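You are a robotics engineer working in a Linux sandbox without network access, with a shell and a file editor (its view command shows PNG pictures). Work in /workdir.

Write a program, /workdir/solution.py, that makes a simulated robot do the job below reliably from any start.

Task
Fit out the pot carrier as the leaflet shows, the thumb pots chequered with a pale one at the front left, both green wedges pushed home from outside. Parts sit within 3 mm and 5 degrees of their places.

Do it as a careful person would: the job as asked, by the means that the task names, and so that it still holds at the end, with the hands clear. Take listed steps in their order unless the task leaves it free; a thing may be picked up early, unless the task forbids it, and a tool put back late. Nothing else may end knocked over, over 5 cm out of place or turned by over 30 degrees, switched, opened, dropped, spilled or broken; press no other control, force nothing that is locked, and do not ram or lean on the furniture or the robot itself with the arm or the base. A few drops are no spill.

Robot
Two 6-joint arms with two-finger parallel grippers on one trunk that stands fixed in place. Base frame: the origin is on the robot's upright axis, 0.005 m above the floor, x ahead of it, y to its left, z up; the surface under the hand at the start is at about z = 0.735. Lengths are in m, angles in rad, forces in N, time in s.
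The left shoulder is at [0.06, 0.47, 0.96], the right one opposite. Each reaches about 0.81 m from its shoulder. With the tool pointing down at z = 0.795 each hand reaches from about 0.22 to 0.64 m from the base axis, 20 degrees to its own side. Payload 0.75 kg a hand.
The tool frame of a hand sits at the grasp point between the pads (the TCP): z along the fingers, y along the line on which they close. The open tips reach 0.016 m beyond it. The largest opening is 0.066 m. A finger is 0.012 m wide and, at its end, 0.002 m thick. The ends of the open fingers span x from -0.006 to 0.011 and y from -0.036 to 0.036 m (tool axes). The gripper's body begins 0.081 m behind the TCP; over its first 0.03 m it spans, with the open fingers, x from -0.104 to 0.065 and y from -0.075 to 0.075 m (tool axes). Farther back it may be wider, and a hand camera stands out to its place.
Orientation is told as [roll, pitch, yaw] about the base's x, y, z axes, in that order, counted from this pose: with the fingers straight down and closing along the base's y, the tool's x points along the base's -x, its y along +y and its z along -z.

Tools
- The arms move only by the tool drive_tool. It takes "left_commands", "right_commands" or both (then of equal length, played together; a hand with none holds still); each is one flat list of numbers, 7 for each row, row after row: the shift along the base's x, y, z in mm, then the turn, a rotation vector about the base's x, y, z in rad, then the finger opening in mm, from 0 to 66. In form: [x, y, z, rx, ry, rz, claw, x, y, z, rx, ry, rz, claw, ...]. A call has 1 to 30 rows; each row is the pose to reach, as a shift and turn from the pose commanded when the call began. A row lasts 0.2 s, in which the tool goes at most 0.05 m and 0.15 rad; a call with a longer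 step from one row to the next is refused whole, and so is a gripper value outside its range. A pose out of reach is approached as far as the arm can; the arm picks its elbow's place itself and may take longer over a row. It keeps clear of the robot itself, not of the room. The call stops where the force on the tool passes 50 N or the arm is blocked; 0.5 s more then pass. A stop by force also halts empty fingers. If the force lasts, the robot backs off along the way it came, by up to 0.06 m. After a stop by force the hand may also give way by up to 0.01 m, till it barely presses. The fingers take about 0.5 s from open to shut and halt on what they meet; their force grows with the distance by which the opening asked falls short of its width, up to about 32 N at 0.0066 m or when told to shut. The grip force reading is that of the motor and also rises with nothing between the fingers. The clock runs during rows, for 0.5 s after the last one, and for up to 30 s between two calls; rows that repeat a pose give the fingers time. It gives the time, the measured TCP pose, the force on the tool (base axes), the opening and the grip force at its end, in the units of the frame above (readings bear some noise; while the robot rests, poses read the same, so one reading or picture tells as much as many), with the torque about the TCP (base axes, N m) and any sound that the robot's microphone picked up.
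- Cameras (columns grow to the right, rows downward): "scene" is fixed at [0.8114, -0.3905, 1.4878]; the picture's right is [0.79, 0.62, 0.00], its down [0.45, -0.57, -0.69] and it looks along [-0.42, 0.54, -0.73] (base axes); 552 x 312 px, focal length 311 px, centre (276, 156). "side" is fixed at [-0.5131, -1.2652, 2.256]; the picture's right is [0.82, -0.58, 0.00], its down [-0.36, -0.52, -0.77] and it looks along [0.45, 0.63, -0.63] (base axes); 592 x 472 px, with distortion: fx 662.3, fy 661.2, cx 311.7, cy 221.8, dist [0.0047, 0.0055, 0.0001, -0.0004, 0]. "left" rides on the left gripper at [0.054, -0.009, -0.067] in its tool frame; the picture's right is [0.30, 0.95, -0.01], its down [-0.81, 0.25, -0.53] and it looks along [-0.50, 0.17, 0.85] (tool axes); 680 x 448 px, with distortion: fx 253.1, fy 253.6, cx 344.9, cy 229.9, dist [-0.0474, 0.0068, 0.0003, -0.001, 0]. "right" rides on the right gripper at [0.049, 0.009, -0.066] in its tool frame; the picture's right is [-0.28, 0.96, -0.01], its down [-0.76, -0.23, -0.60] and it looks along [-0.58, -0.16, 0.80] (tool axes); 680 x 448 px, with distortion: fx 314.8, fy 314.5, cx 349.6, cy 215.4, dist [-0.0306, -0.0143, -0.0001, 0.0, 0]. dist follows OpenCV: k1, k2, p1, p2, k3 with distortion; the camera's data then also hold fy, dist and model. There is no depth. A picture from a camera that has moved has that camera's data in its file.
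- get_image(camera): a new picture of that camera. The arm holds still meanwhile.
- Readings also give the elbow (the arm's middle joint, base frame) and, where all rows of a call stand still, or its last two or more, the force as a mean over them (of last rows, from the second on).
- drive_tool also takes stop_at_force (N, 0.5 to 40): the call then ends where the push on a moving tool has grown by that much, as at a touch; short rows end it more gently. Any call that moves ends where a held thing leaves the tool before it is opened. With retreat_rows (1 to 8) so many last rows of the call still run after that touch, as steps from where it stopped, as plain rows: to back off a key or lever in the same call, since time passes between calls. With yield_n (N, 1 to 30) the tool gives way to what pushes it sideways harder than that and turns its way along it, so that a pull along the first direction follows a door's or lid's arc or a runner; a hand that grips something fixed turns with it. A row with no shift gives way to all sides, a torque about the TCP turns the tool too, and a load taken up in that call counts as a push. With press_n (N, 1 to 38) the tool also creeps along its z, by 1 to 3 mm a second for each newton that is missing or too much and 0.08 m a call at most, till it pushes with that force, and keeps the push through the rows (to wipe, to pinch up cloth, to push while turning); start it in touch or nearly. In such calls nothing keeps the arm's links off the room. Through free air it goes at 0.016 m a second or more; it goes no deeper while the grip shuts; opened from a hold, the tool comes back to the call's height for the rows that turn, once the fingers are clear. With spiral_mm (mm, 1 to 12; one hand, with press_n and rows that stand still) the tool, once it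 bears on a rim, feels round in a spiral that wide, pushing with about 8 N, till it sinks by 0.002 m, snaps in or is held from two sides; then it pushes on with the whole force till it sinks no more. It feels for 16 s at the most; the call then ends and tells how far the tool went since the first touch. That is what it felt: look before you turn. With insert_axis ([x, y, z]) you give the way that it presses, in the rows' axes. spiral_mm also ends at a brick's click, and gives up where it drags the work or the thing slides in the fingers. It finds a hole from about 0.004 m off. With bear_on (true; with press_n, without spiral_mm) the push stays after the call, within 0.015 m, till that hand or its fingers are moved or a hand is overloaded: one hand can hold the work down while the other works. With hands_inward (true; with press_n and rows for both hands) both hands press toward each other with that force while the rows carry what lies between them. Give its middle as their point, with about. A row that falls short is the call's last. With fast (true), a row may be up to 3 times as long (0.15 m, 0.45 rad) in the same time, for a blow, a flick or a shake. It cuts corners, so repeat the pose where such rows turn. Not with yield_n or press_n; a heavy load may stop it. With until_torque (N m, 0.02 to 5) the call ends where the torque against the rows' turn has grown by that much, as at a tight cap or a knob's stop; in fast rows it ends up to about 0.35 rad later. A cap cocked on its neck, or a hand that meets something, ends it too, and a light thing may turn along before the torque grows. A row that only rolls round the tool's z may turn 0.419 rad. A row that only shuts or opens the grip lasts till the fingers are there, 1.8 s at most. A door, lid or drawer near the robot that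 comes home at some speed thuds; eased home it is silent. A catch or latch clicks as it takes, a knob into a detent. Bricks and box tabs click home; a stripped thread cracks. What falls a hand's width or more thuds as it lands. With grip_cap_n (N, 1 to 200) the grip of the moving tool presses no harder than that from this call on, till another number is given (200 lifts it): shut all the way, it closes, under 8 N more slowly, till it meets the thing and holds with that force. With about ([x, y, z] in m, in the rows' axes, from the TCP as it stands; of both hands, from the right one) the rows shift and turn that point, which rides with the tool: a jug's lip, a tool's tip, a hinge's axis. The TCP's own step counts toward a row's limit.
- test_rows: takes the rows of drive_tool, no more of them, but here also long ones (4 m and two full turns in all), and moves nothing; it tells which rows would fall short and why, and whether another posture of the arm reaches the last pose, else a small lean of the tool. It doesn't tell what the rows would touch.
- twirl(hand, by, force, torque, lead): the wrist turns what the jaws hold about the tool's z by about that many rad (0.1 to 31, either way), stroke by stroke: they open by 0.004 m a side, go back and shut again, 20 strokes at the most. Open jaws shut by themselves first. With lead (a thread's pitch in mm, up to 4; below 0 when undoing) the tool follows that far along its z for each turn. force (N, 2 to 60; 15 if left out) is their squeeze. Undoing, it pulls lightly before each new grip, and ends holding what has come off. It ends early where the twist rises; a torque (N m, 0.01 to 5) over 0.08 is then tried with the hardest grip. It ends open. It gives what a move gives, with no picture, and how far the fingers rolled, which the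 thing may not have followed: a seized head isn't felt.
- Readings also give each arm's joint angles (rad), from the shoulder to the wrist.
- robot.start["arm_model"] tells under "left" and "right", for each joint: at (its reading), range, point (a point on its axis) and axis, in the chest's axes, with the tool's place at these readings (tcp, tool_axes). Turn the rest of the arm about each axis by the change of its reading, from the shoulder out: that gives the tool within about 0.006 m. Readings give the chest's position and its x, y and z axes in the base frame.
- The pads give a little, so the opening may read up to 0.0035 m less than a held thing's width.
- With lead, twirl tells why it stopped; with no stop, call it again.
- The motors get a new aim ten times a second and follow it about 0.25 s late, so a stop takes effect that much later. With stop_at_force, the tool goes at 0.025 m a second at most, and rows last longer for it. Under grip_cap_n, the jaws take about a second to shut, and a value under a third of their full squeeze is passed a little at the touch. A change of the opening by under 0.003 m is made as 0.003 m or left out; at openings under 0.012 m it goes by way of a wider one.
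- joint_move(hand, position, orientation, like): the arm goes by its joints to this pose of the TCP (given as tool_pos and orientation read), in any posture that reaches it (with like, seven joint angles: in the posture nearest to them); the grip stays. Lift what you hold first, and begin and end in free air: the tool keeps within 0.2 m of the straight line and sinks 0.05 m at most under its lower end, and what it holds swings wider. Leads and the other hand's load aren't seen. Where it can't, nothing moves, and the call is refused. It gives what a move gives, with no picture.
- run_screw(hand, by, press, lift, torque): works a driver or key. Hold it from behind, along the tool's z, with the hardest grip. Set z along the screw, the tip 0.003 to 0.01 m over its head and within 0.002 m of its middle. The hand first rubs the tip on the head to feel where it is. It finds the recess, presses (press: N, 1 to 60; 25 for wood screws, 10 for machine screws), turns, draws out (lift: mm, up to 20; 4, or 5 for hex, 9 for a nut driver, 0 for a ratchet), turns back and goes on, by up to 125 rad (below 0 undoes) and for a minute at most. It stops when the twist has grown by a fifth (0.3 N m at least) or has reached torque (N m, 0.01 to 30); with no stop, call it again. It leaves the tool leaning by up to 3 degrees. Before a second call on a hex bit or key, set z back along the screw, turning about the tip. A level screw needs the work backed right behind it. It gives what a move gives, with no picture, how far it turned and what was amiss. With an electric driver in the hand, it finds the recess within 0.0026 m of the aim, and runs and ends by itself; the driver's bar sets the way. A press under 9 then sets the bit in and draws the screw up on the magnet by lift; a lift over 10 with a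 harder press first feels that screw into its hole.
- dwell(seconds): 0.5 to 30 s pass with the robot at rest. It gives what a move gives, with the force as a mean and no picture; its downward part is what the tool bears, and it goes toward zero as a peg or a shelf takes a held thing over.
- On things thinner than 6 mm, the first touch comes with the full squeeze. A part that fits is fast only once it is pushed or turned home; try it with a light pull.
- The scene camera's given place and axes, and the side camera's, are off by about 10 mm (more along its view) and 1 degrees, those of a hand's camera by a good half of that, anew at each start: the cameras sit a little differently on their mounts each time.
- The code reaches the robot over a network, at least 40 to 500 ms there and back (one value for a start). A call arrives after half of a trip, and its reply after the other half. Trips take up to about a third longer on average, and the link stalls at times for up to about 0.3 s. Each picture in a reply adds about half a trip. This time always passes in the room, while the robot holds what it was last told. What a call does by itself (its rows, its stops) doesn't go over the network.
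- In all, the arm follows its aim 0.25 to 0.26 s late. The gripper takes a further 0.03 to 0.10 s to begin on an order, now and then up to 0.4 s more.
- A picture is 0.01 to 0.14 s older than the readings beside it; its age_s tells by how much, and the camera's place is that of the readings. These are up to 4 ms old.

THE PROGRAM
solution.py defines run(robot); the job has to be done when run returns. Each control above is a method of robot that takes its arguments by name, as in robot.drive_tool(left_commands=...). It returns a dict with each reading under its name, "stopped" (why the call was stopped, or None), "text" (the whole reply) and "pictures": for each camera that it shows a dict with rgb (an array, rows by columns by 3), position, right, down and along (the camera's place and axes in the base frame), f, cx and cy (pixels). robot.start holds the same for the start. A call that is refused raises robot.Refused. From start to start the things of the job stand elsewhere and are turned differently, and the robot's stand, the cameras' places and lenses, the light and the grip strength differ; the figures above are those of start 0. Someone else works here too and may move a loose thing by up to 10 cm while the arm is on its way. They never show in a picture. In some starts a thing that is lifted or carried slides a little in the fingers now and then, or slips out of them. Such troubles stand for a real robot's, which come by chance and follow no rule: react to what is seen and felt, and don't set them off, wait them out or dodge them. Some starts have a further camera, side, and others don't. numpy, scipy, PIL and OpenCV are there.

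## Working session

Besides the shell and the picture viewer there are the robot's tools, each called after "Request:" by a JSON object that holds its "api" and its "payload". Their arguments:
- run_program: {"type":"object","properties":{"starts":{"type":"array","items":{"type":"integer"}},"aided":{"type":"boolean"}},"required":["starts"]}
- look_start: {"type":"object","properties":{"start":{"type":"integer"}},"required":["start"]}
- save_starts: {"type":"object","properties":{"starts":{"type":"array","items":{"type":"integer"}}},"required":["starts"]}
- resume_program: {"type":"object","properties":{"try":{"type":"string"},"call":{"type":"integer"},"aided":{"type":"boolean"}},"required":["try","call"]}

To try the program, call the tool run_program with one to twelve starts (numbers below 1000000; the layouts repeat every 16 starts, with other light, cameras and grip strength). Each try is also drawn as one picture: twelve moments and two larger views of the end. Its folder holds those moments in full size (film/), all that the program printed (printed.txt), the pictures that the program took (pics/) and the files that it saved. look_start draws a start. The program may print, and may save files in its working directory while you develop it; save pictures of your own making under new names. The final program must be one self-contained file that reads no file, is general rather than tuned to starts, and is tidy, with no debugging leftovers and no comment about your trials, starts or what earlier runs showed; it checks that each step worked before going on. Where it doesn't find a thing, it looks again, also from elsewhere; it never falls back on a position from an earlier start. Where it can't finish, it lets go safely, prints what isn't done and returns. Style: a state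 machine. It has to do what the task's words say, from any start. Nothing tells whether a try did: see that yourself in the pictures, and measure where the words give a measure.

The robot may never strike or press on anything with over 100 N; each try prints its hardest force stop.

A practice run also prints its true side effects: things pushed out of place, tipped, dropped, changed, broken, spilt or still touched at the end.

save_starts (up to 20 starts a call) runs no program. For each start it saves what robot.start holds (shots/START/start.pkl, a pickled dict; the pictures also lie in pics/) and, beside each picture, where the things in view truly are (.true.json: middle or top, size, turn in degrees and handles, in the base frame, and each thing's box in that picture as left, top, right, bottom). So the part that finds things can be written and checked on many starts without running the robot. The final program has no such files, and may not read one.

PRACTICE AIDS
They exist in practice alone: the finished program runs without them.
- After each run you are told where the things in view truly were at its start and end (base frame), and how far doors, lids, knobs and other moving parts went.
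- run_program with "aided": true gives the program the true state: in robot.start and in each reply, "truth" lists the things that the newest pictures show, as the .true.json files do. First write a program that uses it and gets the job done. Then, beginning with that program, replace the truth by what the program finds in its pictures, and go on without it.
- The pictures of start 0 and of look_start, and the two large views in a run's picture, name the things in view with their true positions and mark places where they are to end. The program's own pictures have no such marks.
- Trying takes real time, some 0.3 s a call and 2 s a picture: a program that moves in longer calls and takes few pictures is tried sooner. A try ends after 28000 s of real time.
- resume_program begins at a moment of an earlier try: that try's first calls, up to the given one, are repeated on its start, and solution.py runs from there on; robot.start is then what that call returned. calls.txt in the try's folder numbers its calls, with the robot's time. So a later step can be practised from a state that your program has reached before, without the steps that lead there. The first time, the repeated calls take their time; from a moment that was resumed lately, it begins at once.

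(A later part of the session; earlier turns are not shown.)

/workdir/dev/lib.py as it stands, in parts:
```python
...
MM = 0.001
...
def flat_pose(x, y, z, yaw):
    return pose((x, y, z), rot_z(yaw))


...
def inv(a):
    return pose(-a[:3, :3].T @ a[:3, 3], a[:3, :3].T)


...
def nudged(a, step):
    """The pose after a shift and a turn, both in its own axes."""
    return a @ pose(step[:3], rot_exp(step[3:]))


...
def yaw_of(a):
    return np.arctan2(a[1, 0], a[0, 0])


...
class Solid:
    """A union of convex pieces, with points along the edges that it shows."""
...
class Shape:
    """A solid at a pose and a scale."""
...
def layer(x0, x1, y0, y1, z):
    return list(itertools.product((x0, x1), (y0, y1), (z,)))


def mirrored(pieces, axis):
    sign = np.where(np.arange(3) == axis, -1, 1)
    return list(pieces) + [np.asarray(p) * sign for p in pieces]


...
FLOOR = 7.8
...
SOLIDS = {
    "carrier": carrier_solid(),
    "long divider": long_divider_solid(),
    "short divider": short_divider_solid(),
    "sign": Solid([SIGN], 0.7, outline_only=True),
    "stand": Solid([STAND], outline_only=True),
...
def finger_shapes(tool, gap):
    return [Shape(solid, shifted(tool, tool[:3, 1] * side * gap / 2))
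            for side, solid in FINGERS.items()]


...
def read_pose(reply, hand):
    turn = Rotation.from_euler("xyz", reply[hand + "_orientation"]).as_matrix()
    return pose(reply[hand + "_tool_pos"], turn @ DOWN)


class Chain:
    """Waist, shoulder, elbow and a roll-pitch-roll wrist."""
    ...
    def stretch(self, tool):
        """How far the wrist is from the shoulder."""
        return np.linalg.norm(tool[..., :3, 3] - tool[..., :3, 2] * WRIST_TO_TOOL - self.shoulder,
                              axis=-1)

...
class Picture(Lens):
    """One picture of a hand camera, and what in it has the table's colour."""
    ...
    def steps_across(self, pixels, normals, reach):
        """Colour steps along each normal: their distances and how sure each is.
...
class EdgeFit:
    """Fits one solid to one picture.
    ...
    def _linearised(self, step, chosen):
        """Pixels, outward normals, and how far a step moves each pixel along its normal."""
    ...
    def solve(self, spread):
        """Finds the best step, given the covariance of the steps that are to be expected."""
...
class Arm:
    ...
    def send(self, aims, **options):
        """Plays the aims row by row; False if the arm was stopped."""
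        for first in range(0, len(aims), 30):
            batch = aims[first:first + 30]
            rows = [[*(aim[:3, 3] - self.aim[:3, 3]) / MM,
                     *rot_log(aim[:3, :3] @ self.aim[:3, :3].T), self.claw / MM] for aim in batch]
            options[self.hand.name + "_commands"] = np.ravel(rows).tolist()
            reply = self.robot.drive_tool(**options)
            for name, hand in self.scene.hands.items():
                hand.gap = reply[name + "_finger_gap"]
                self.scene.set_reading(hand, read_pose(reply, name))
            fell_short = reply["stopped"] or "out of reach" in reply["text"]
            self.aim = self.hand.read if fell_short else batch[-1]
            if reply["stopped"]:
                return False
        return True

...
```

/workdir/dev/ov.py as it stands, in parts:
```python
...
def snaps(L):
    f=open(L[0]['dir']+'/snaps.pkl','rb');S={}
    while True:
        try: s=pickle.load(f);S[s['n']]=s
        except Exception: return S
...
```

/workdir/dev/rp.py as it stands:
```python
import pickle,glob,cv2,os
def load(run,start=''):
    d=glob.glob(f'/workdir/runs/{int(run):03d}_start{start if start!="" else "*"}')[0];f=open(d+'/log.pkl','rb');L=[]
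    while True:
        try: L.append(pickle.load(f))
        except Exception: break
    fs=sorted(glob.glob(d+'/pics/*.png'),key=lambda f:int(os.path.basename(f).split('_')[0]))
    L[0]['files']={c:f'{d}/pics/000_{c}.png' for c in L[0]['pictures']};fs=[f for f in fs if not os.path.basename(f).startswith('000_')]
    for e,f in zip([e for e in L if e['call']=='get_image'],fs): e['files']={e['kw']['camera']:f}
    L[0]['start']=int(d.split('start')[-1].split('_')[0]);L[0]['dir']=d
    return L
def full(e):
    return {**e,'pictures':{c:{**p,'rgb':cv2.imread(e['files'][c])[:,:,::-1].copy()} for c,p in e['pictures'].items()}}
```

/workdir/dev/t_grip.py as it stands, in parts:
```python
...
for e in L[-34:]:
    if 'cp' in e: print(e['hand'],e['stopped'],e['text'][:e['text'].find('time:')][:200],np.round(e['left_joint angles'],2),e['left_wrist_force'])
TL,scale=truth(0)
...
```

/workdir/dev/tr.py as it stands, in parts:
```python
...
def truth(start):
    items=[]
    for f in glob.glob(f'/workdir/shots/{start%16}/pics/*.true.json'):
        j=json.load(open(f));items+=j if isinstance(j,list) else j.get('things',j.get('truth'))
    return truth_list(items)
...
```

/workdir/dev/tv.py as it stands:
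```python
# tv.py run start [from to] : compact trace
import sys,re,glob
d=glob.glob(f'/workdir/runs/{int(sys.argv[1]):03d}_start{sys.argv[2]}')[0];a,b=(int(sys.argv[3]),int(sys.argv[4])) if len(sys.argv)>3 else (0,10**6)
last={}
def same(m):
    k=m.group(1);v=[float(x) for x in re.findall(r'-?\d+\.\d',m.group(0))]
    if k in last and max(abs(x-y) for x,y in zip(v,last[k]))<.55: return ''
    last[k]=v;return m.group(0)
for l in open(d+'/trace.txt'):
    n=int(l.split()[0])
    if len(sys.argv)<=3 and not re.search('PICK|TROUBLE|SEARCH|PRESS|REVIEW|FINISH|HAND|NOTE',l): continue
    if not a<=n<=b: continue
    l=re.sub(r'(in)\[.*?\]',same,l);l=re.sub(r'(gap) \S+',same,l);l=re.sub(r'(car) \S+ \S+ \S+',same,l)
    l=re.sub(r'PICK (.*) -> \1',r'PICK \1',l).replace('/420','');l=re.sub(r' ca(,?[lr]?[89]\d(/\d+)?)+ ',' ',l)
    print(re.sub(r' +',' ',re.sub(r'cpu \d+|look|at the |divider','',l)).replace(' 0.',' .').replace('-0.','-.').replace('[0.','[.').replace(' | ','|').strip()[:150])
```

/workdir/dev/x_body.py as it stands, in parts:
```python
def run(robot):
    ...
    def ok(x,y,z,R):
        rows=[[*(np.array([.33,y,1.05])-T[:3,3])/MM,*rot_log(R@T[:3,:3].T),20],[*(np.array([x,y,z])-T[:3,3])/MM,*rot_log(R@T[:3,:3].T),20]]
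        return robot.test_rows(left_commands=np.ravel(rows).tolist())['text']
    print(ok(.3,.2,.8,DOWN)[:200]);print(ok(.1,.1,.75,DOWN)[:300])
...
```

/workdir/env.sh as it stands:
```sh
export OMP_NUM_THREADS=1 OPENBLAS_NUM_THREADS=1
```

```bash
cd /workdir && . env.sh && cd dev && python3 tv.py 10 27 50 125 | grep -v feed | cut -c1-125; python3 tv.py 10 18 128 190 | grep -v feed | cut -c1-125
```

```text
51 l lol72/333,r78 [-.0 -.6 34.7|-.1 .0 -.1] in[.4 .0 .0|.1 .2 -.0] gap 6.8 car 477.5 261.2 -79.0
54 l lol63/333,r76 [.6 -.0 28.8|-.1 -.1 -.1]
57 l lol65/333,r84 [.8 .5 15.2|.0 -.3 -.1]
60 l lol61/332,r80 [-.1 -.7 17.8|-.3 -.1 -.1]
63 l lol61/332,r83 [-.1 -.7 19.0|-.2 -.1 -.1]
66 l lol59/332,r83 [-.1 -.7 19.0|-.2 -.1 -.1]
69 l lol60/332,r82 [.3 -.2 19.5|-.2 -.2 -.1]
72 l lol64/332,r81 [.9 .5 14.9|.3 -.1 -.1]
75 l lol58/332,r84 [-.1 -.7 19.4|.0 .0 -.1]
78 l lol61/331,r80 [.2 -.4 13.6|.1 .2 -.1]
81 l lol60/332,r83 [-.2 -.7 17.9|.1 .2 -.1]
84 l lol65/332,r80 [.9 .3 13.3|.3 -.1 -.2]
87 l lol62/331,r81 [.4 .1 17.7|-.1 -.0 -.1]
90 l lol61/331,r81 [.1 .4 17.7|.0 .0 -.1]
93 l lol61/331,r81 [.1 .4 17.7|.0 .0 -.1]
96 l lol62/331,r82 [.1 .4 17.6|.0 .0 -.1] car 478.1 261.2 -79.1
99 l lol65/331,r76 [.9 .5 12.9|.1 -.2 -.2]
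102 l lol65/333,r86 [.8 .4 17.4|.2 -.2 -.1]
105 l lol62/332,r83 [-.0 .4 17.1|.2 -.0 -.1]
108 l lol60/332,r81 [-.3 -.4 17.1|.0 .1 .1]
111 l lol60/332,r81 [.1 -.7 17.1|-.1 .0 -.0]
114 l lol63/332,r80 [.9 .4 10.8|.1 -.2 -.0]
117 l lol74/332,r76 [.7 .5 1.3|.2 -.3 -.0] car 478.8 261.1 -79.3
120 l lol74/331,r77 [.4 .1 .1|.1 -.2 .1]
120 RELEASE
123 CHECK
125 l lol85,r85 [-.2 .1 -.1|-.1 -.1 .1]
125 CHOOSE
125 PICK middle short left at [.408 .498 .753] x 22 tilt 0 slack 0 open 34
128 l shl87/291,r90/321 [1.0 -.8 32.8|.0 -.3 -.1] in[1.5 .1 .1|.0 .8 -.4] gap 6.7 car 476.0 217.5 -119.0
131 l shl89/291,r91/321 [.4 -.3 33.2|-.0 -.1 -.1]
134 l shl88/291,r88/298 [-.4 .2 27.8|.0 .6 -.1]
137 moved ca [ .1 1.5 -.1] [-. -. .1]
137 l shl83/275,r84/219 [-.2 .4 14.8|.1 .8 -.1] car 477.3 216.8 -119.0
140 l shl85/274,r89/230 [.8 .3 16.5|.1 .1 -.1] car 476.7 217.2 -118.9
143 l shl86/278,r88/241 [.7 .4 18.9|.1 -.1 -.1]
146 l shl83/283,r91/253 [-.2 .3 20.3|.0 -.0 -.0]
149 l shl87/274,r85/215 [-.5 .4 13.6|.1 .3 -.1]
152 l shl88/273,r91/226 [.6 .5 16.1|.1 -.0 -.1]
155 l shl83/281,r88/239 [-.4 .5 18.0|.1 .0 -.1]
158 l shl88/274,r87/207 [-.5 .2 13.4|.2 .4 -.1] car 477.1 216.3 -118.9
161 l shl89/273,r88/222 [.7 .2 15.9|.1 .0 .2]
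164 l shl87/278,r93/230 [.0 -.2 16.9|.1 .1 .1]
167 moved ca [ .2 2.8 -. ] [-. -. .2]
167 l shl89/258,r86/198 [.5 -.2 11.8|.1 .7 -.1] car 479.3 214.8 -118.6
170 l shl89/271,r88/213 [.8 -.2 14.5|.1 .0 -.1]
173 l shl89/273,r90/201 [-.1 -.2 12.7|.1 .2 -.1]
176 l shl82/281,r91/232 [-.4 -.0 17.3|.1 -.1 -.1]
179 l shl88/274,r91/205 [-.6 .1 13.3|.1 .4 -.1]
182 l shl87/278,r93/229 [.1 .2 17.3|.1 -.0 -.1] car 480.0 214.5 -118.6
185 l shl87/272,r93/199 [-.2 -.0 12.9|.1 .5 -.1] car 480.7 214.0 -118.6
185 TROUBLE the middle short won't go in
185 RECOVER
185 RELEASE
188 CHECK
190 moved sh [ .3 -.1 -12.6] [-.1 1.2 -.3]
190 l shl88/329,r82/190 [.0 -.5 -.1|-.2 .1 .0]
190 CHOOSE
190 PICK left short left at [.383 .585 .746] x -30 tilt 20 slack 0 open 34
```

```bash
cd /workdir && . env.sh && cd dev && python3 tv.py 10 16 578 1210 | grep -E 'PICK|NOTE|TROUBLE' | cut -c1-110; python3 tv.py 10 16 578 612 | cut -c1-125
```

```text
578 NOTE skip sign
578 PICK pale pot 1 front left at [ .293 -.015 .734] x 0 tilt 20 slack 0 open 66
615 PICK pale pot 1 front left at [.439 .239 .74 ] x 0 tilt 40 slack 0 open 66
647 PICK pale pot 2 back left at [ .41 -.046 .734] x 0 tilt 20 slack 20 open 65
683 PICK pale pot 2 back left at [.507 .182 .74 ] x 0 tilt 0 slack 0 open 66
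709 PICK pale pot 3 front left at [ .321 -.134 .734] x 0 tilt 50 slack 0 open 65
749 PICK pale pot 3 front left at [.446 .115 .74 ] x 0 tilt 20 slack 0 open 65
781 PICK pale pot 3 front left at [.447 .118 .739] x 0 tilt 0 slack 0 open 65
808 PICK pale pot 4 back -> table right at [ .478 -.12 .734] x 0 tilt 0 slack 0 open 65
833 PICK pale pot 4 back left at [ .363 -.06 .733] x 0 tilt 20 slack 0 open 66
870 PICK pale pot 4 back left at [.512 .058 .741] x 0 tilt 20 slack 0 open 66
895 PICK dark pot 1 back -> table right at [ .406 -.126 .733] x 0 tilt 0 slack 0 open 65
918 PICK dark pot 1 back left at [ .363 -.059 .733] x 0 tilt 20 slack 0 open 66
955 PICK dark pot 1 back left at [.502 .239 .74 ] x 0 tilt 20 slack 0 open 52
999 NOTE skip dark pot 1 back
999 PICK dark pot 2 front -> table right at [ .477 -.025 .733] x 0 tilt 20 slack 0 open 66
1023 PICK dark pot 2 front left at [ .299 -.03 .733] x 0 tilt 0 slack 0 open 65
1062 PICK dark pot 2 front left at [.444 .177 .74 ] x 0 tilt 0 slack 0 open 50
1104 NOTE skip dark pot 2 front
1104 PICK dark pot 3 back -> table right at [ .574 -.067 .733] x 0 tilt 30 slack 0 open 66
1130 PICK dark pot 3 back left at [ .299 -.03 .733] x 0 tilt 0 slack 0 open 65
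1163 PICK dark pot 4 front right at [ .615 -.152 .733] x 0 tilt 40 slack 0 open 65
1206 PICK handle left at [.361 .173 .734] x 39 tilt 0 slack 0 open 51
578 l si96/101 [-.5 -.1 7.0|.3 .0 .4]
578 NOTE skip sign
578 CHOOSE
578 PICK pale pot 1 front left at [ .293 -.015 .734] x 0 tilt 20 slack 0 open 66
580 l po84 tool[-44.1 .9 -121.4|.2 -1.3 .7]
582 l po75 tool[-8.1 .4 -32.2|.0 -.4 .1]
584 l po74 tool[1.3 .5 2.0|.0 .2 -.0]
586 l po71 tool[-1.7 .0 .4|-.1 -.3 -.0]
588 l po69 tool[-1.6 -.3 .4|.0 -.3 -.2]
590 l po70 tool[-.4 -.4 .4|.1 .1 .3]
593 l po73 [-247.5 161.7 31.6|-.6 -.1 19.2] in[.2 .0 -.4|-.5 -.1 .5] gap 39.9
593 CARRY
596 l po66 [-.1 1.2 175.7|.6 2.1 .7] car 476.6 149.2 -87.3
598 l po69 [-.3 1.4 52.1|.4 .7 .5]
598 FIT
600 l po70 [-.4 -2.4 4.9|-.2 .1 .0]
602 l po68 [-1.9 -1.1 4.9|-.4 .2 .1]
604 l po69 [.2 -.8 4.3|-.1 -.1 .2]
604 feed
606 l po68 [-.5 -1.0 -.5|-.2 -.1 .1]
606 RELEASE
609 CHECK
610 l po74 [-.1 -1.9 -1.6|-.5 .2 .3]
```

```bash
cd /workdir && . env.sh && cd dev && python3 tv.py 10 16 612 1210 | grep -B1 -E 'CHOOSE' | grep po | cut -c1-70 | head -14; python3 ov.py 10 16 590,606,610,614 1 2
```

```text
615 l po86/309 [-.0 -1.6 -1.5|-1.9 .2 .1]
647 l po77/379 [-.1 -.2 -1.8|-1.6 .1 -.0]
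683 l po88/377 [1.0 -1.9 -2.4|.0 .5 -2.0]
709 l po88/313 [.0 .3 -1.5|.5 -.2 -.4]
749 l po87/390 [-2.7 2.2 -2.1|-.1 -.0 -3.2]
781 l po81/364 [.4 .2 -3.0|1.2 .2 -1.3]
808 l po75 [.7 -.2 -1.1|-.6 -.3 -1.0]
833 r po83 [-.2 -3.4 -.6|.4 -.0 -.3]
870 l po88/360 [-2.1 -.7 -.9|1.0 -.3 -.4]
895 l po78 [.3 -.7 -1.1|.3 .1 -.0]
918 r po75 [1.1 -2.7 -.5|-.3 .0 .1]
955 l po83/331 [2.3 -.0 -1.2|-1.6 -.9 .0]
999 NOTE skip dark pot 1 back
1023 r po71 [.9 .9 -.8|.1 -.1 .8]
```

View /workdir/v/a.png

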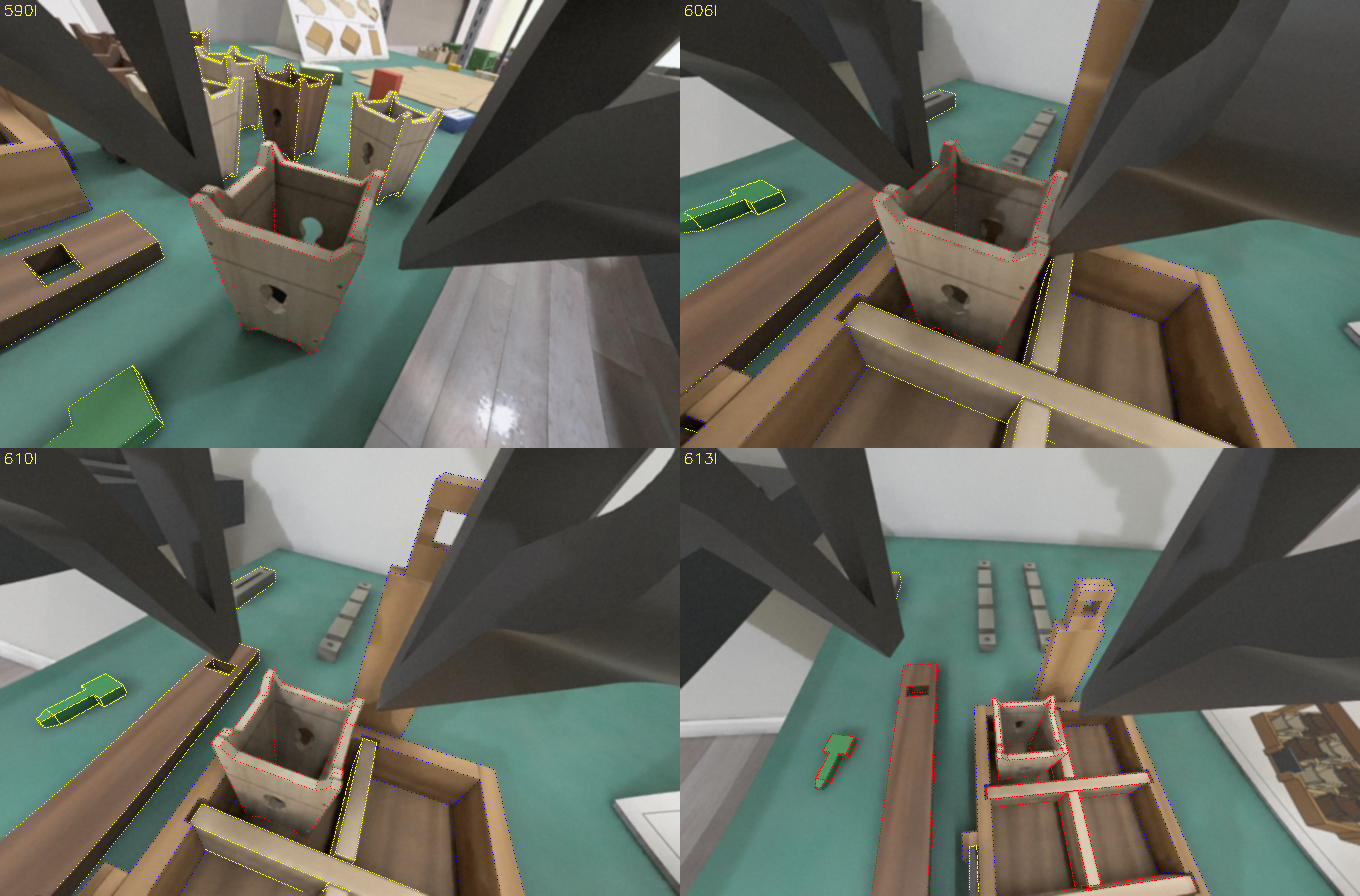

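```bash
cd /workdir && . env.sh && cd dev && for s in 18 27 31; do echo "# $s"; python3 tv.py 10 $s 0 2000 | grep -B3 -E "TROUBLE the pot (doesn|can)" | grep -vE 'TROUBLE|CARRY|FIT|feed|--' | cut -c1-105 | head -11; done
```

```text
# 18
495 l po!15 tool[9.7 -2.6 -15.2|-1.5 -1.5 -.0]
497 l po!14 tool[9.6 -3.7 -15.4|-1.0 -1.3 .0]
499 l po!18 tool[8.7 -5.3 -15.2|-1.1 -1.0 -.1]
721 r po69 tool[-6.1 -1.8 -24.4|.2 -.3 -.5]
723 r po69 tool[-7.4 -1.7 -25.3|.3 .2 -.2]
725 r po!55 tool[.8 -.1 -.7|.1 .2 -.0]
737 r po!53 sh!66/38 [.5 -2.8 181.9|.5 -1.1 .2] car 479.5 215.0 -121.3
739 r po!54 [.4 4.5 17.0|.4 -.6 .6]
888 l po!27 [1.5 -3.1 178.3|-.2 .1 .1]
890 l po!33 [1.3 -.2 49.0|-.2 .2 .0]
# 27
471 l po!39 [-2.0 -1.9 179.2|-.8 .4 .2]
473 l po!43 [1.6 .6 50.9|-.3 .1 .2]
709 PICK dark pot 1 back left at [.492 .358 .754] x 0 tilt 20 slack 0 open 66
711 l po67/337 tool[-42.9 -1.6 -119.3|-.6 -1.6 .6]
713 l po!56 tool[-11.6 1.5 -29.1|-.0 -.4 .2]
752 l po59 tool[.1 1.3 -28.0|.1 .2 .2]
754 l po!54 tool[-1.5 -.3 -.1|-.2 .1 -.1]
756 l po!55 tool[.2 -.9 .3|-.2 -.1 -.1]
759 l po81/394 tool[-.4 -2.0 -133.0|-.0 -.1 -.0]
761 l po64 tool[1.0 1.5 -32.3|.2 -.2 -.3]
763 l po!56 tool[-.7 -.2 .2|.0 -.3 -.1]
# 31
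525 l ca77/288 po!31 [1.9 13.3 25.7|2.2 -1.8 .8]
527 moved ca [ -4. -22.4 .2] [-. .1 -4.6]
527 l ca75/389 po!24 [4.3 15.8 -9.8|-1.1 1.2 3.6] gap 36.0 car 433.9 141.4 -97.2
711 r po!54 [1.1 -1.4 4.0|.0 -.2 .3]
713 r po!53 [-.3 .6 -.3|.2 .4 -.2]
735 l po!10 [-1.5 6.8 17.2|1.4 -.8 -.5] gap 32.5
737 l po!10 [-1.6 6.8 17.1|1.4 -.8 -.5]
911 r po!51 [-5.4 1.6 39.8|.1 .9 -.1]
913 r po!54/405 [-2.1 .3 1.8|.1 .6 -.3]
```

```bash
cd /workdir && . env.sh && cd dev && python3 tv.py 10 18 486 494 | cut -c1-110; python3 tv.py 10 27 462 470 | cut -c1-110;  python3 ov.py 10 18 491,493,886,888 1 4 pot && cp ../v/a.png /tmp/1.png && python3 ov.py 10 27 465,471,713,754 1 4 pot && cp ../v/a.png /tmp/2.png && python3 ov.py 10 31 523,525,711,735 1 4 pot && python3 -c "
import cv2,numpy as np;cv2.imwrite('/workdir/v/a.png',np.vstack([cv2.imread(f) for f in ('/tmp/1.png','/tmp/2.png','/workdir/v/a.png')]))"
```

```text
487 l po81 tool[9.9 -15.2 -23.1|.4 .6 -.4]
489 l po81 tool[5.8 -13.8 -29.8|.1 .1 -.3]
491 l po81 tool[6.3 -13.6 -28.8|-.2 -.1 -.3]
493 l po!15 tool[9.4 -3.9 -15.7|-1.5 -1.2 -.1]
462 l po74 tool[-9.0 2.0 -25.5|-.4 .0 -.1]
464 l po74 tool[-10.6 -.4 -27.8|.1 -.1 -.1]
466 l po62 tool[.1 .3 .4|.3 .0 .0]
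469 l po58 [-288.6 15.1 30.1|.3 .8 11.4] in[.3 -.0 -1.7|.5 .3 .0] gap 40.0
469 CARRY
```

View /workdir/v/a.png

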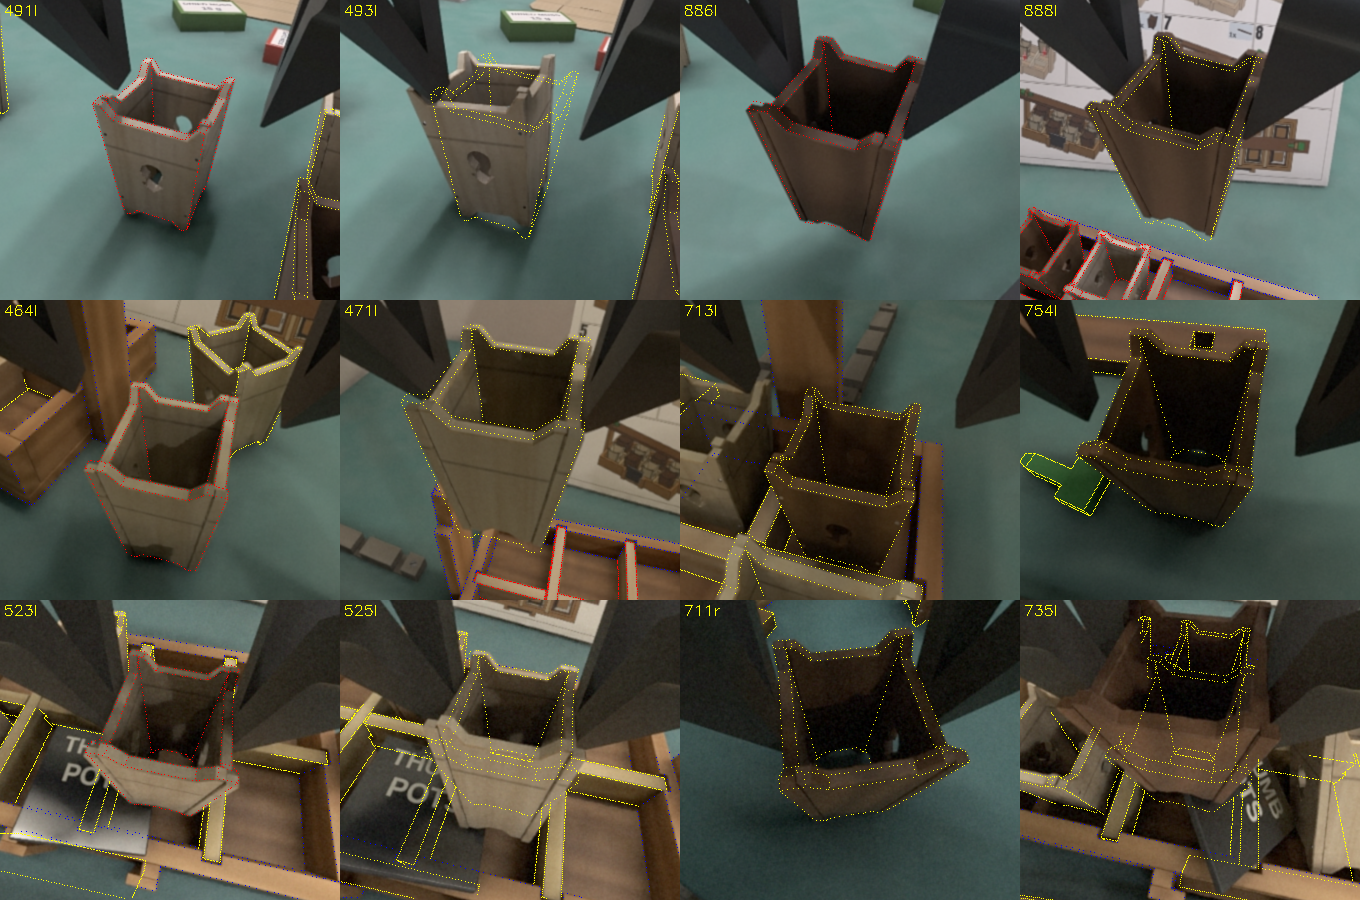

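```bash
cd /workdir && . env.sh && cd dev && python3 tv.py 10 18 478 487 | cut -c1-130; python3 - <<'E'
from tr import *
import rp,collections,re
L=rp.load(10,18)
for e in L:
    if 482<=e['n']<=492 and e['call']=='drive_tool' and 'left_commands' in e['kw']: print(e['n'],np.round(e['left_joint angles'],2),np.round(e['kw']['left_commands'][-7:],2),round(Chain(L[0],'left').stretch(read_pose(e,'left')),4),e['text'][:100].split('\n')[0])
for s in (16,18,27,29,31):
    L=rp.load(10,s);c=collections.Counter()
    for e in L[1:]:
        if e['call']=='drive_tool':
            for l in e['text'].split('\n'):
                if not re.match('(left|right)_|time|chest',l): c[re.sub(r'[-\d.]+','N',l)[:110]]+=1
    print(s,dict(c))
E
cat mfit.py | head -70
```

```text
478 NOTE skip sign
478 CHOOSE
478 PICK pale pot 1 front left at [ .409 -.04 .746] x 0 tilt 20 slack 0 open 52
481 l po88 tool[-33.6 -8.7 -112.4|1.6 .7 -1.0]
483 moved po [-52.5 -14.9 -.1] [ .7 -.2 -.4]
483 l po86 tool[40.8 -17.0 -42.2|-.4 -.0 -.1]
485 l po82 tool[2.0 -15.7 -35.5|.1 -.7 -.3]
487 l po81 tool[9.9 -15.2 -23.1|.4 .6 -.4]
482 [ 0.9   0.93  0.    0.86  0.26  1.13 -0.92] [   4.21   -8.7  -110.98    0.01    0.     -0.02   52.2 ] 0.5728 time: 605.2
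484 [ 0.94  1.12  0.    0.48  0.24  1.31 -0.82] [ -2.58 -39.98  12.41  -0.01  -0.     0.01  52.2 ] 0.6002 time: 607.9
486 [ 0.94  1.14  0.    0.46  0.23  1.31 -0.82] [  0.55   2.6  -14.37   0.02   0.    -0.    52.2 ] 0.6006 time: 609.5
488 [ 0.94  1.14  0.    0.44  0.23  1.32 -0.82] [ 1.95 -4.35 27.84 -0.04 -0.02 -0.   52.2 ] 0.6018 time: 611.4
490 [ 0.94  1.13  0.    0.47  0.23  1.3  -0.82] [-1.17  0.45 -6.69  0.01  0.01 -0.   52.2 ] 0.6003 time: 613.0
492 [ 0.93  1.16  0.    0.46  0.23  1.25 -0.84] [ -0.74  -0.8  -44.34   0.02   0.02  -0.    52.2 ] 0.6007 time: 615.0
16 {"right joints allow a turn about the tool's z of: [N, N]": 107, "left joints allow a turn about the tool's z of: [N, N]": 619, 'heard: thud': 1}
18 {"right joints allow a turn about the tool's z of: [N, N]": 69, "left joints allow a turn about the tool's z of: [N, N]": 517, 'heard: thud': 1}
27 {"right joints allow a turn about the tool's z of: [N, N]": 96, "left joints allow a turn about the tool's z of: [N, N]": 416}
29 {"right joints allow a turn about the tool's z of: [N, N]": 68, "left joints allow a turn about the tool's z of: [N, N]": 596, 'left hand out of reach, approached as far as the arm can: row N (row N: joint N at its end (N is at the should': 1}
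31 {"right joints allow a turn about the tool's z of: [N, N]": 107, "left joints allow a turn about the tool's z of: [N, N]": 450}
import sys;sys.path.insert(0,'/workdir/src');sys.path.insert(0,'/workdir/dev')
from a_geom import *
from ld import *
np.set_printoptions(suppress=True,linewidth=200)
class V:
    def __init__(s,p):
        s.rgb=p['rgb'];s.f=np.array([p['f'],p.get('fy',p['f'])]);s.c=np.array([p['cx'],p['cy']])-.5*0;s.k=np.array(p.get('dist',np.zeros(5)))
        R=np.array([p['right'],p['down'],p['along']]).T;u,_,vt=np.linalg.svd(R)
        s.T0=pose(p['position'],u@vt);s.T=s.T0.copy()
        s.L=np.log(cv2.GaussianBlur(s.rgb.astype(np.float32),(0,0),.6)+25)
        s.F=cv2.GaussianBlur(s.rgb.astype(np.float32),(0,0),.5);s.mask=np.zeros(s.rgb.shape[:2],bool)
    def pc(s,P):
        z=np.maximum(P[...,2],1e-3);x=np.clip(P[...,0]/z,-1.8,1.8);y=np.clip(P[...,1]/z,-1.3,1.3);r=x*x+y*y;k=s.k
        g=1+k[0]*r+k[1]*r*r
        return np.stack([x*g+2*k[2]*x*y+k[3]*(r+2*x*x),y*g+k[2]*(r+2*y*y)+2*k[3]*x*y],-1)*s.f+s.c
    def proj(s,P,T=None): return s.pc(apply(inv(s.T if T is None else T),P))
def visible(v,S,T,px=3,occ=()):
    eye=apply(inv(T),v.T[:3,3]);W=apply(T,S.points)
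    uv=v.proj(W);t=v.proj(apply(T,S.points+S.along*1e-3))-uv;l=np.linalg.norm(t,axis=1)
    ok=(uv[:,0]>6)&(uv[:,0]<673)&(uv[:,1]>6)&(uv[:,1]<441)&(S.rank<l/px)&(apply(inv(v.T),W)[:,2]>.02)
    i=np.where(ok)[0];i=i[~v.mask[uv[i,1].astype(int),uv[i,0].astype(int)]]
    i=i[S.hit(eye,S.points[i]+S.outward[i]*1e-4)>1]
    for S2,T2 in occ: i=i[S2.hit(apply(inv(T2),v.T[:3,3]),apply(inv(T2),W[i]))>1]
    t=t[i]/l[i,None];return i,uv[i],np.c_[-t[:,1],t[:,0]]
def prof(v,uv,n,r,st=.5):
    o=np.arange(-r-1,r+1.01,st);t=np.c_[n[:,1],-n[:,0]];acc=0
    for a in(-1,0,1):
        q=((uv+a*t)[:,None]+n[:,None]*o[:,None]).astype(np.float32)
        acc=acc+cv2.remap(v.F,q[...,0],q[...,1],cv2.INTER_CUBIC,borderMode=cv2.BORDER_REPLICATE)/3
    g=np.linalg.norm(acc[:,2:]-acc[:,:-2],axis=2)/(2*st)/(acc.mean((1,2))[:,None]+25);return o[1:-1],g
def meas(v,uv,n,r):
    o,g=prof(v,uv,n,r)
    pk=(g[:,1:-1]>=g[:,:-2])&(g[:,1:-1]>g[:,2:])
    sc=np.where(pk,np.minimum(g[:,1:-1],.25),0)*np.exp(-.5*(o[1:-1]/(r*.6))**2)
    j=sc.argmax(1)+1;k=np.arange(len(j));a,b,c=g[k,j-1],g[k,j],g[k,j+1]
    d=o[j]+.5*np.clip(.5*(a-c)/(a-2*b+c-1e-9),-1,1)
    return d,np.clip((b-.05)/.15,0,1)*(sc.max(1)>0)
def coarse(v,S,T,rng=7):
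    i,uv,n=visible(v,S,T,8);W=apply(T,S.points[i])
    Lb=cv2.GaussianBlur(v.L,(0,0),1);gx=cv2.Sobel(Lb,-1,1,0)/8;gy=cv2.Sobel(Lb,-1,0,1)/8
    M=[]
    for b in range(12):
        a=b*np.pi/12;m=np.linalg.norm(gx*np.cos(a)+gy*np.sin(a),axis=2)-np.linalg.norm(-gx*np.sin(a)+gy*np.cos(a),axis=2)
        M.append(cv2.GaussianBlur(cv2.dilate(np.clip(m,0,.12).astype(np.float32),np.ones((3,3))),(0,0),2))
    M=np.array(M);b=np.round(np.arctan2(n[:,1],n[:,0])/np.pi*12).astype(int)%12;best=[]
    for rzz in np.arange(-6,6.1,1.5):
      for ax in np.arange(-rng,rng+.1,.7):
        for ay in np.arange(-rng,rng+.1,.7):
            Tc=nudged(v.T,np.r_[0,0,0,ax*DEG,ay*DEG,rzz*DEG]);q=v.proj(W,Tc).round().astype(int)
            best.append((M[b,q[:,1].clip(0,447),q[:,0].clip(0,679)].mean(),Tc))
    v.T=max(best,key=lambda x:x[0])[1]
def bundle(views,build,par,free,T,radii=(6,4,3,2,2),occ=(),fixcam=False,sig=3.):
    for r in radii:
        pcs=build(par);S=Solid(pcs);dC=[]
        for k in free:
            p2=dict(par);p2[k]+=.01;dC.append((np.concatenate([np.asarray(p,float) for p in build(p2)])*MM-S.corners)/.01)
        nf=len(free);N=nf+6*len(views);H=np.zeros((N,N));g=np.zeros(N);H[:nf,:nf]+=np.eye(nf)/sig**2
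        for a,v in enumerate(views):
            i,uv,n=visible(v,S,T,occ=occ);idx=np.r_[np.arange(nf),nf+6*a+np.arange(6)]
            W=1/np.array([4e-4]*3+[1.2e-3]*3)**2 if fixcam else np.ones(6)*1e3;H[idx[nf:],idx[nf:]]+=W;g[idx[nf:]]+=W*offset(v.T,v.Tp) if fixcam else 0
            if len(i)==0: continue
            d,w=meas(v,uv,n,r);w=w/(1+(d/(r*.3))**2)**2
            P=S.points[i];J=[]
            for D in dC:
                dp=D[S.ends[i,0]]*(1-S.shares[i])+D[S.ends[i,1]]*S.shares[i]
                J.append(((v.proj(apply(T,P+dp*.01))-uv)*n).sum(1)/.01)
            for k in range(6): J.append(((v.proj(apply(T,P),nudged(v.T,np.eye(6)[k]*1e-5))-uv)*n).sum(1)/1e-5)
            J=np.array(J).T;H[np.ix_(idx,idx)]+=J.T@(J*w[:,None]);g[idx]+=J.T@(w*d)
            v.q=(len(i),round(float(np.mean((abs(d)<.7)&(w>.1))),2),round(float(np.sqrt((w*d*d).sum()/w.sum())),2))
        x=np.linalg.solve(H,g)
```

```bash
cd /workdir && . env.sh && cd dev && cat > pot2.py <<'E'
from tr import *
import rp,re
from ov import snaps
def build(a0,b0,t,w,rim,top,e1,e2,s1,s2):
    h=lambda z:(a0+t*(z-62.6),b0+t*(z-62.6))
    def ew(z,c=None): a,b=h(z);return layer(a-w,a,-b if c is None else b-c,b,z)
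    def sw(z,c=None): a,b=h(z);return layer(w-a if c is None else a-c,a-w,b-w,b,z)
    c=[ew(rim,e1)+ew(top,e2),ew(0,3.)+ew(5,7.4),sw(rim,s1)+sw(top,s2),sw(0,4.5)+sw(5,7.3)]
    return Solid(mirrored([ew(5)+ew(rim)],0)+mirrored([sw(5)+sw(rim)],1)+mirrored(mirrored(c,0),1))
for st in map(int,sys.argv[1:]):
    par=np.array([20.68,21.68,.086,3.5,62.6,68.6,6.7,3.0,10.3,5.5]);L=rp.load(10,st);S=snaps(L);E={e['n']:e for e in L};V=[];P=[]
    T=open(L[0]['dir']+'/trace.txt').read()
    for blk in re.findall(r'CHECK.*?CHOOSE',T,re.S):
        ns=[int(n) for n in re.findall(r'(\d+)   look . ca[89].* po\d',blk)]
        if len(ns)<3 or len(V)>100: continue
        s=S[ns[-1]];C=s['bodies'][0][1];loc=[(k,inv(C)@B,seen) for k,B,seen in s['bodies']]
        pots=[i for i,(k,B,seen) in enumerate(loc) if k=='pot' and seen and abs(B[0,3])<.11 and abs(B[1,3])<.05 and B[2,3]<.009];ids={}
        for i in pots: B=loc[i][1];ids[i]=len(P);P.append(flat_pose(B[0,3],B[1,3],FLOOR*MM*s['scale'],yaw_of(B)))
        for n in ns:
            c=E[n]['kw']['camera'];p=Picture(rp.full(E[n])['pictures'][c]);G,g=S[n]['hands'][c];X=inv(S[n]['camera'])@S[n]['bodies'][0][1]
            scr=lambda i:[(x,.6*MM) for x in finger_shapes(inv(S[n]['camera'])@G,g)]+[(Shape(SOLIDS[k],X@B,s['scale']),0) for j,(k,B,_) in enumerate(loc) if j!=i]
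            for i in pots: V.append((p,X,ids[i],scr(i),s['scale']))
    for reach in (4,3,2,2):
        So=build(*par);D=[(build(*(par+np.eye(10)[k]*1e-5)).points-So.points)/1e-5 for k in range(10)];N=10+3*len(P);H=np.diag(np.r_[np.ones(10),np.ones(N-10)*10]);g=np.zeros(N);q=[]
        for p,X,i,scr,sc in V:
            f=EdgeFit(p,So,X@P[i],sc,scr)
            if f.count<60: continue
            px,nm,rows=f._linearised(np.zeros(7),f.chosen);pl,su=p.steps_across(px,nm,reach);w=su/(1+(pl/(reach*.4))**2)**2;b=w.argmax(1);k=np.arange(len(b));w,d=w[k,b],pl[k,b]
            J=np.c_[np.array([(rows[:,:3]*x[f.chosen]).sum(1)*sc for x in D]).T,rows[:,[0,1,5]]];ix=np.r_[:10,10+3*i:13+3*i];H[np.ix_(ix,ix)]+=J.T@(J*w[:,None]);g[ix]+=J.T@(w*d);q.append(np.mean((abs(d)<.7)&(w>.1)))
        x=np.linalg.solve(H,g);par+=x[:10];P=[nudged(B,np.array([x[10+3*i],x[11+3*i],0,0,0,x[12+3*i]])) for i,B in enumerate(P)];print(np.mean(q).round(3),end=' ')
    print(st,len(V),round(sc,4),round(truth(st)[1],4),par.round(3))
E
(python3 pot2.py 16 27 & python3 pot2.py 29 31; wait); python3 - <<'E'
from tr import *
for s in (0,11,13,15,2):
    j=[t for f in glob.glob(f'/workdir/shots/{s}/pics/*.true.json') for t in (lambda j:j if isinstance(j,list) else j.get('things',j.get('truth')))(json.load(open(f)))]
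    print(s,{t['name']:t['size'] for t in j if t['name'] in('pale thumb pot','carrier handle','black sign','locking wedge')})
E
```

```text
0 {'black sign': [0.059, 0.004, 0.055], 'pale thumb pot': [0.042, 0.044, 0.067], 'carrier handle': [0.329, 0.033, 0.012], 'locking wedge': [0.042, 0.02, 0.009]}
11 {'black sign': [0.06, 0.004, 0.056], 'pale thumb pot': [0.043, 0.045, 0.068], 'carrier handle': [0.336, 0.034, 0.012], 'locking wedge': [0.043, 0.02, 0.009]}
13 {'black sign': [0.058, 0.004, 0.055], 'pale thumb pot': [0.042, 0.043, 0.067], 'carrier handle': [0.327, 0.033, 0.012], 'locking wedge': [0.042, 0.019, 0.009]}
15 {'black sign': [0.056, 0.004, 0.052], 'pale thumb pot': [0.04, 0.041, 0.064], 'carrier handle': [0.312, 0.032, 0.011], 'locking wedge': [0.04, 0.019, 0.008]}
2 {'black sign': [0.059, 0.004, 0.055], 'pale thumb pot': [0.042, 0.044, 0.067], 'carrier handle': [0.33, 0.033, 0.012], 'locking wedge': [0.042, 0.02, 0.009]}Traceback (most recent call last):
  File "/workdir/dev/pot2.py", line 24, in <module>
    So=build(*par);D=[(build(*(par+np.eye(10)[k]*1e-5)).points-So.points)/1e-5 for k in range(10)];N=10+3*len(P);H=np.diag(np.r_[np.ones(10),np.ones(N-10)*10]);g=np.zeros(N);q=[]
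                       ~~~~~~~~~~~~~~~~~~~~~~~~~~~~~~~~~~~~~~~^~~~~~~~~~
ValueError: operands could not be broadcast together with shapes (1272,3) (1276,3) 
Traceback (most recent call last):
  File "/workdir/dev/pot2.py", line 24, in <module>
    So=build(*par);D=[(build(*(par+np.eye(10)[k]*1e-5)).points-So.points)/1e-5 for k in range(10)];N=10+3*len(P);H=np.diag(np.r_[np.ones(10),np.ones(N-10)*10]);g=np.zeros(N);q=[]
                       ~~~~~~~~~~~~~~~~~~~~~~~~~~~~~~~~~~~~~~~^~~~~~~~~~
ValueError: operands could not be broadcast together with shapes (1272,3) (1276,3) 
```

```bash
cd /workdir && . env.sh && cd dev && sed -i 's/.086,3.5,62.6/.086,3.53,62.6/; s/10.3,5.5\]/10.3,5.57]/' pot2.py && (python3 pot2.py 16 27 & python3 pot2.py 29 31; wait) 2>&1 | tail -8
```

```text
    print(st,len(V),round(sc,4),round(truth(st)[1],4),par.round(3))
                          ^^
NameError: name 'sc' is not defined. Did you mean: 'st'?
nan nan nan nan Traceback (most recent call last):
  File "/workdir/dev/pot2.py", line 31, in <module>
    print(st,len(V),round(sc,4),round(truth(st)[1],4),par.round(3))
                          ^^
NameError: name 'sc' is not defined. Did you mean: 'st'?
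```

```bash
cd /workdir && . env.sh && cd dev && sed -i 's/look . ca\[89\].\* po\\d/look . ca[789].* po\\d/' pot2.py && python3 - <<'E'
import re
T=open('/workdir/runs/010_start16/trace.txt').read()
b=re.findall(r'CHECK.*?CHOOSE',T,re.S);print(len(b));print(b[9][:600])
from tr import *
import rp
from ov import snaps
S=snaps(rp.load(10,16));s=S[683];print([(k,seen,(inv(s['bodies'][0][1])@B)[:3,3].round(3)) for k,B,seen in s['bodies'] if seen][:6])
E
```

```text
30
CHECK cpu 106
678   look l ca88/420 po78/420 [1.5 -2.1 -1.2 | 0.6 -0.3 -1.6] car 476.7 149.3 -87.2
681   look l po86/388 [1.6 -2.2 -1.4 | 0.7 -0.3 -1.6]
683    moved po [-1.1  0.  -1.2] [-0.7  0.8 -0.5]
683   look l po88/377 [1.0 -1.9 -2.4 | 0.0 0.5 -2.0]
683 CHOOSE
[('carrier', True, array([0., 0., 0.])), ('handle', True, array([-0.03 , -0.115, -0.   ])), ('long divider', True, array([-0.   ,  0.   ,  0.007])), ('pot', True, array([-0.031,  0.032,  0.005])), ('pot', True, array([-0.091, -0.031,  0.006])), ('pot', True, array([ 0.221,  0.087, -0.001]))]
```

```bash
cd /workdir && . env.sh && cd dev && sed -i 's/look . ca\[789\].\* po\\d/look [^!\\n]*po\\d/' pot2.py && (python3 pot2.py 16 27 & python3 pot2.py 29 31; wait) 2>&1 | tail -8
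```

```text
0.302 0.403 0.471 0.522 29 69 0.9734 0.9755 [20.842 21.451  0.082  3.663 61.622 68.04   6.152  2.788 10.681  6.599]
0.361 0.49 0.595 0.655 31 12 0.9274 0.9308 [20.91  21.535  0.083  3.741 61.218 67.395  6.177  2.707 10.703  6.954]
0.399 0.576 0.663 0.689 16 96 0.9782 0.9815 [20.885 21.49   0.083  3.76  61.46  67.492  6.192  2.622 10.664  6.796]
0.302 0.5 0.594 0.619 27 51 0.9987 1.0024 [20.94  21.554  0.082  3.714 61.22  67.503  6.198  2.666 10.593  6.768]
```

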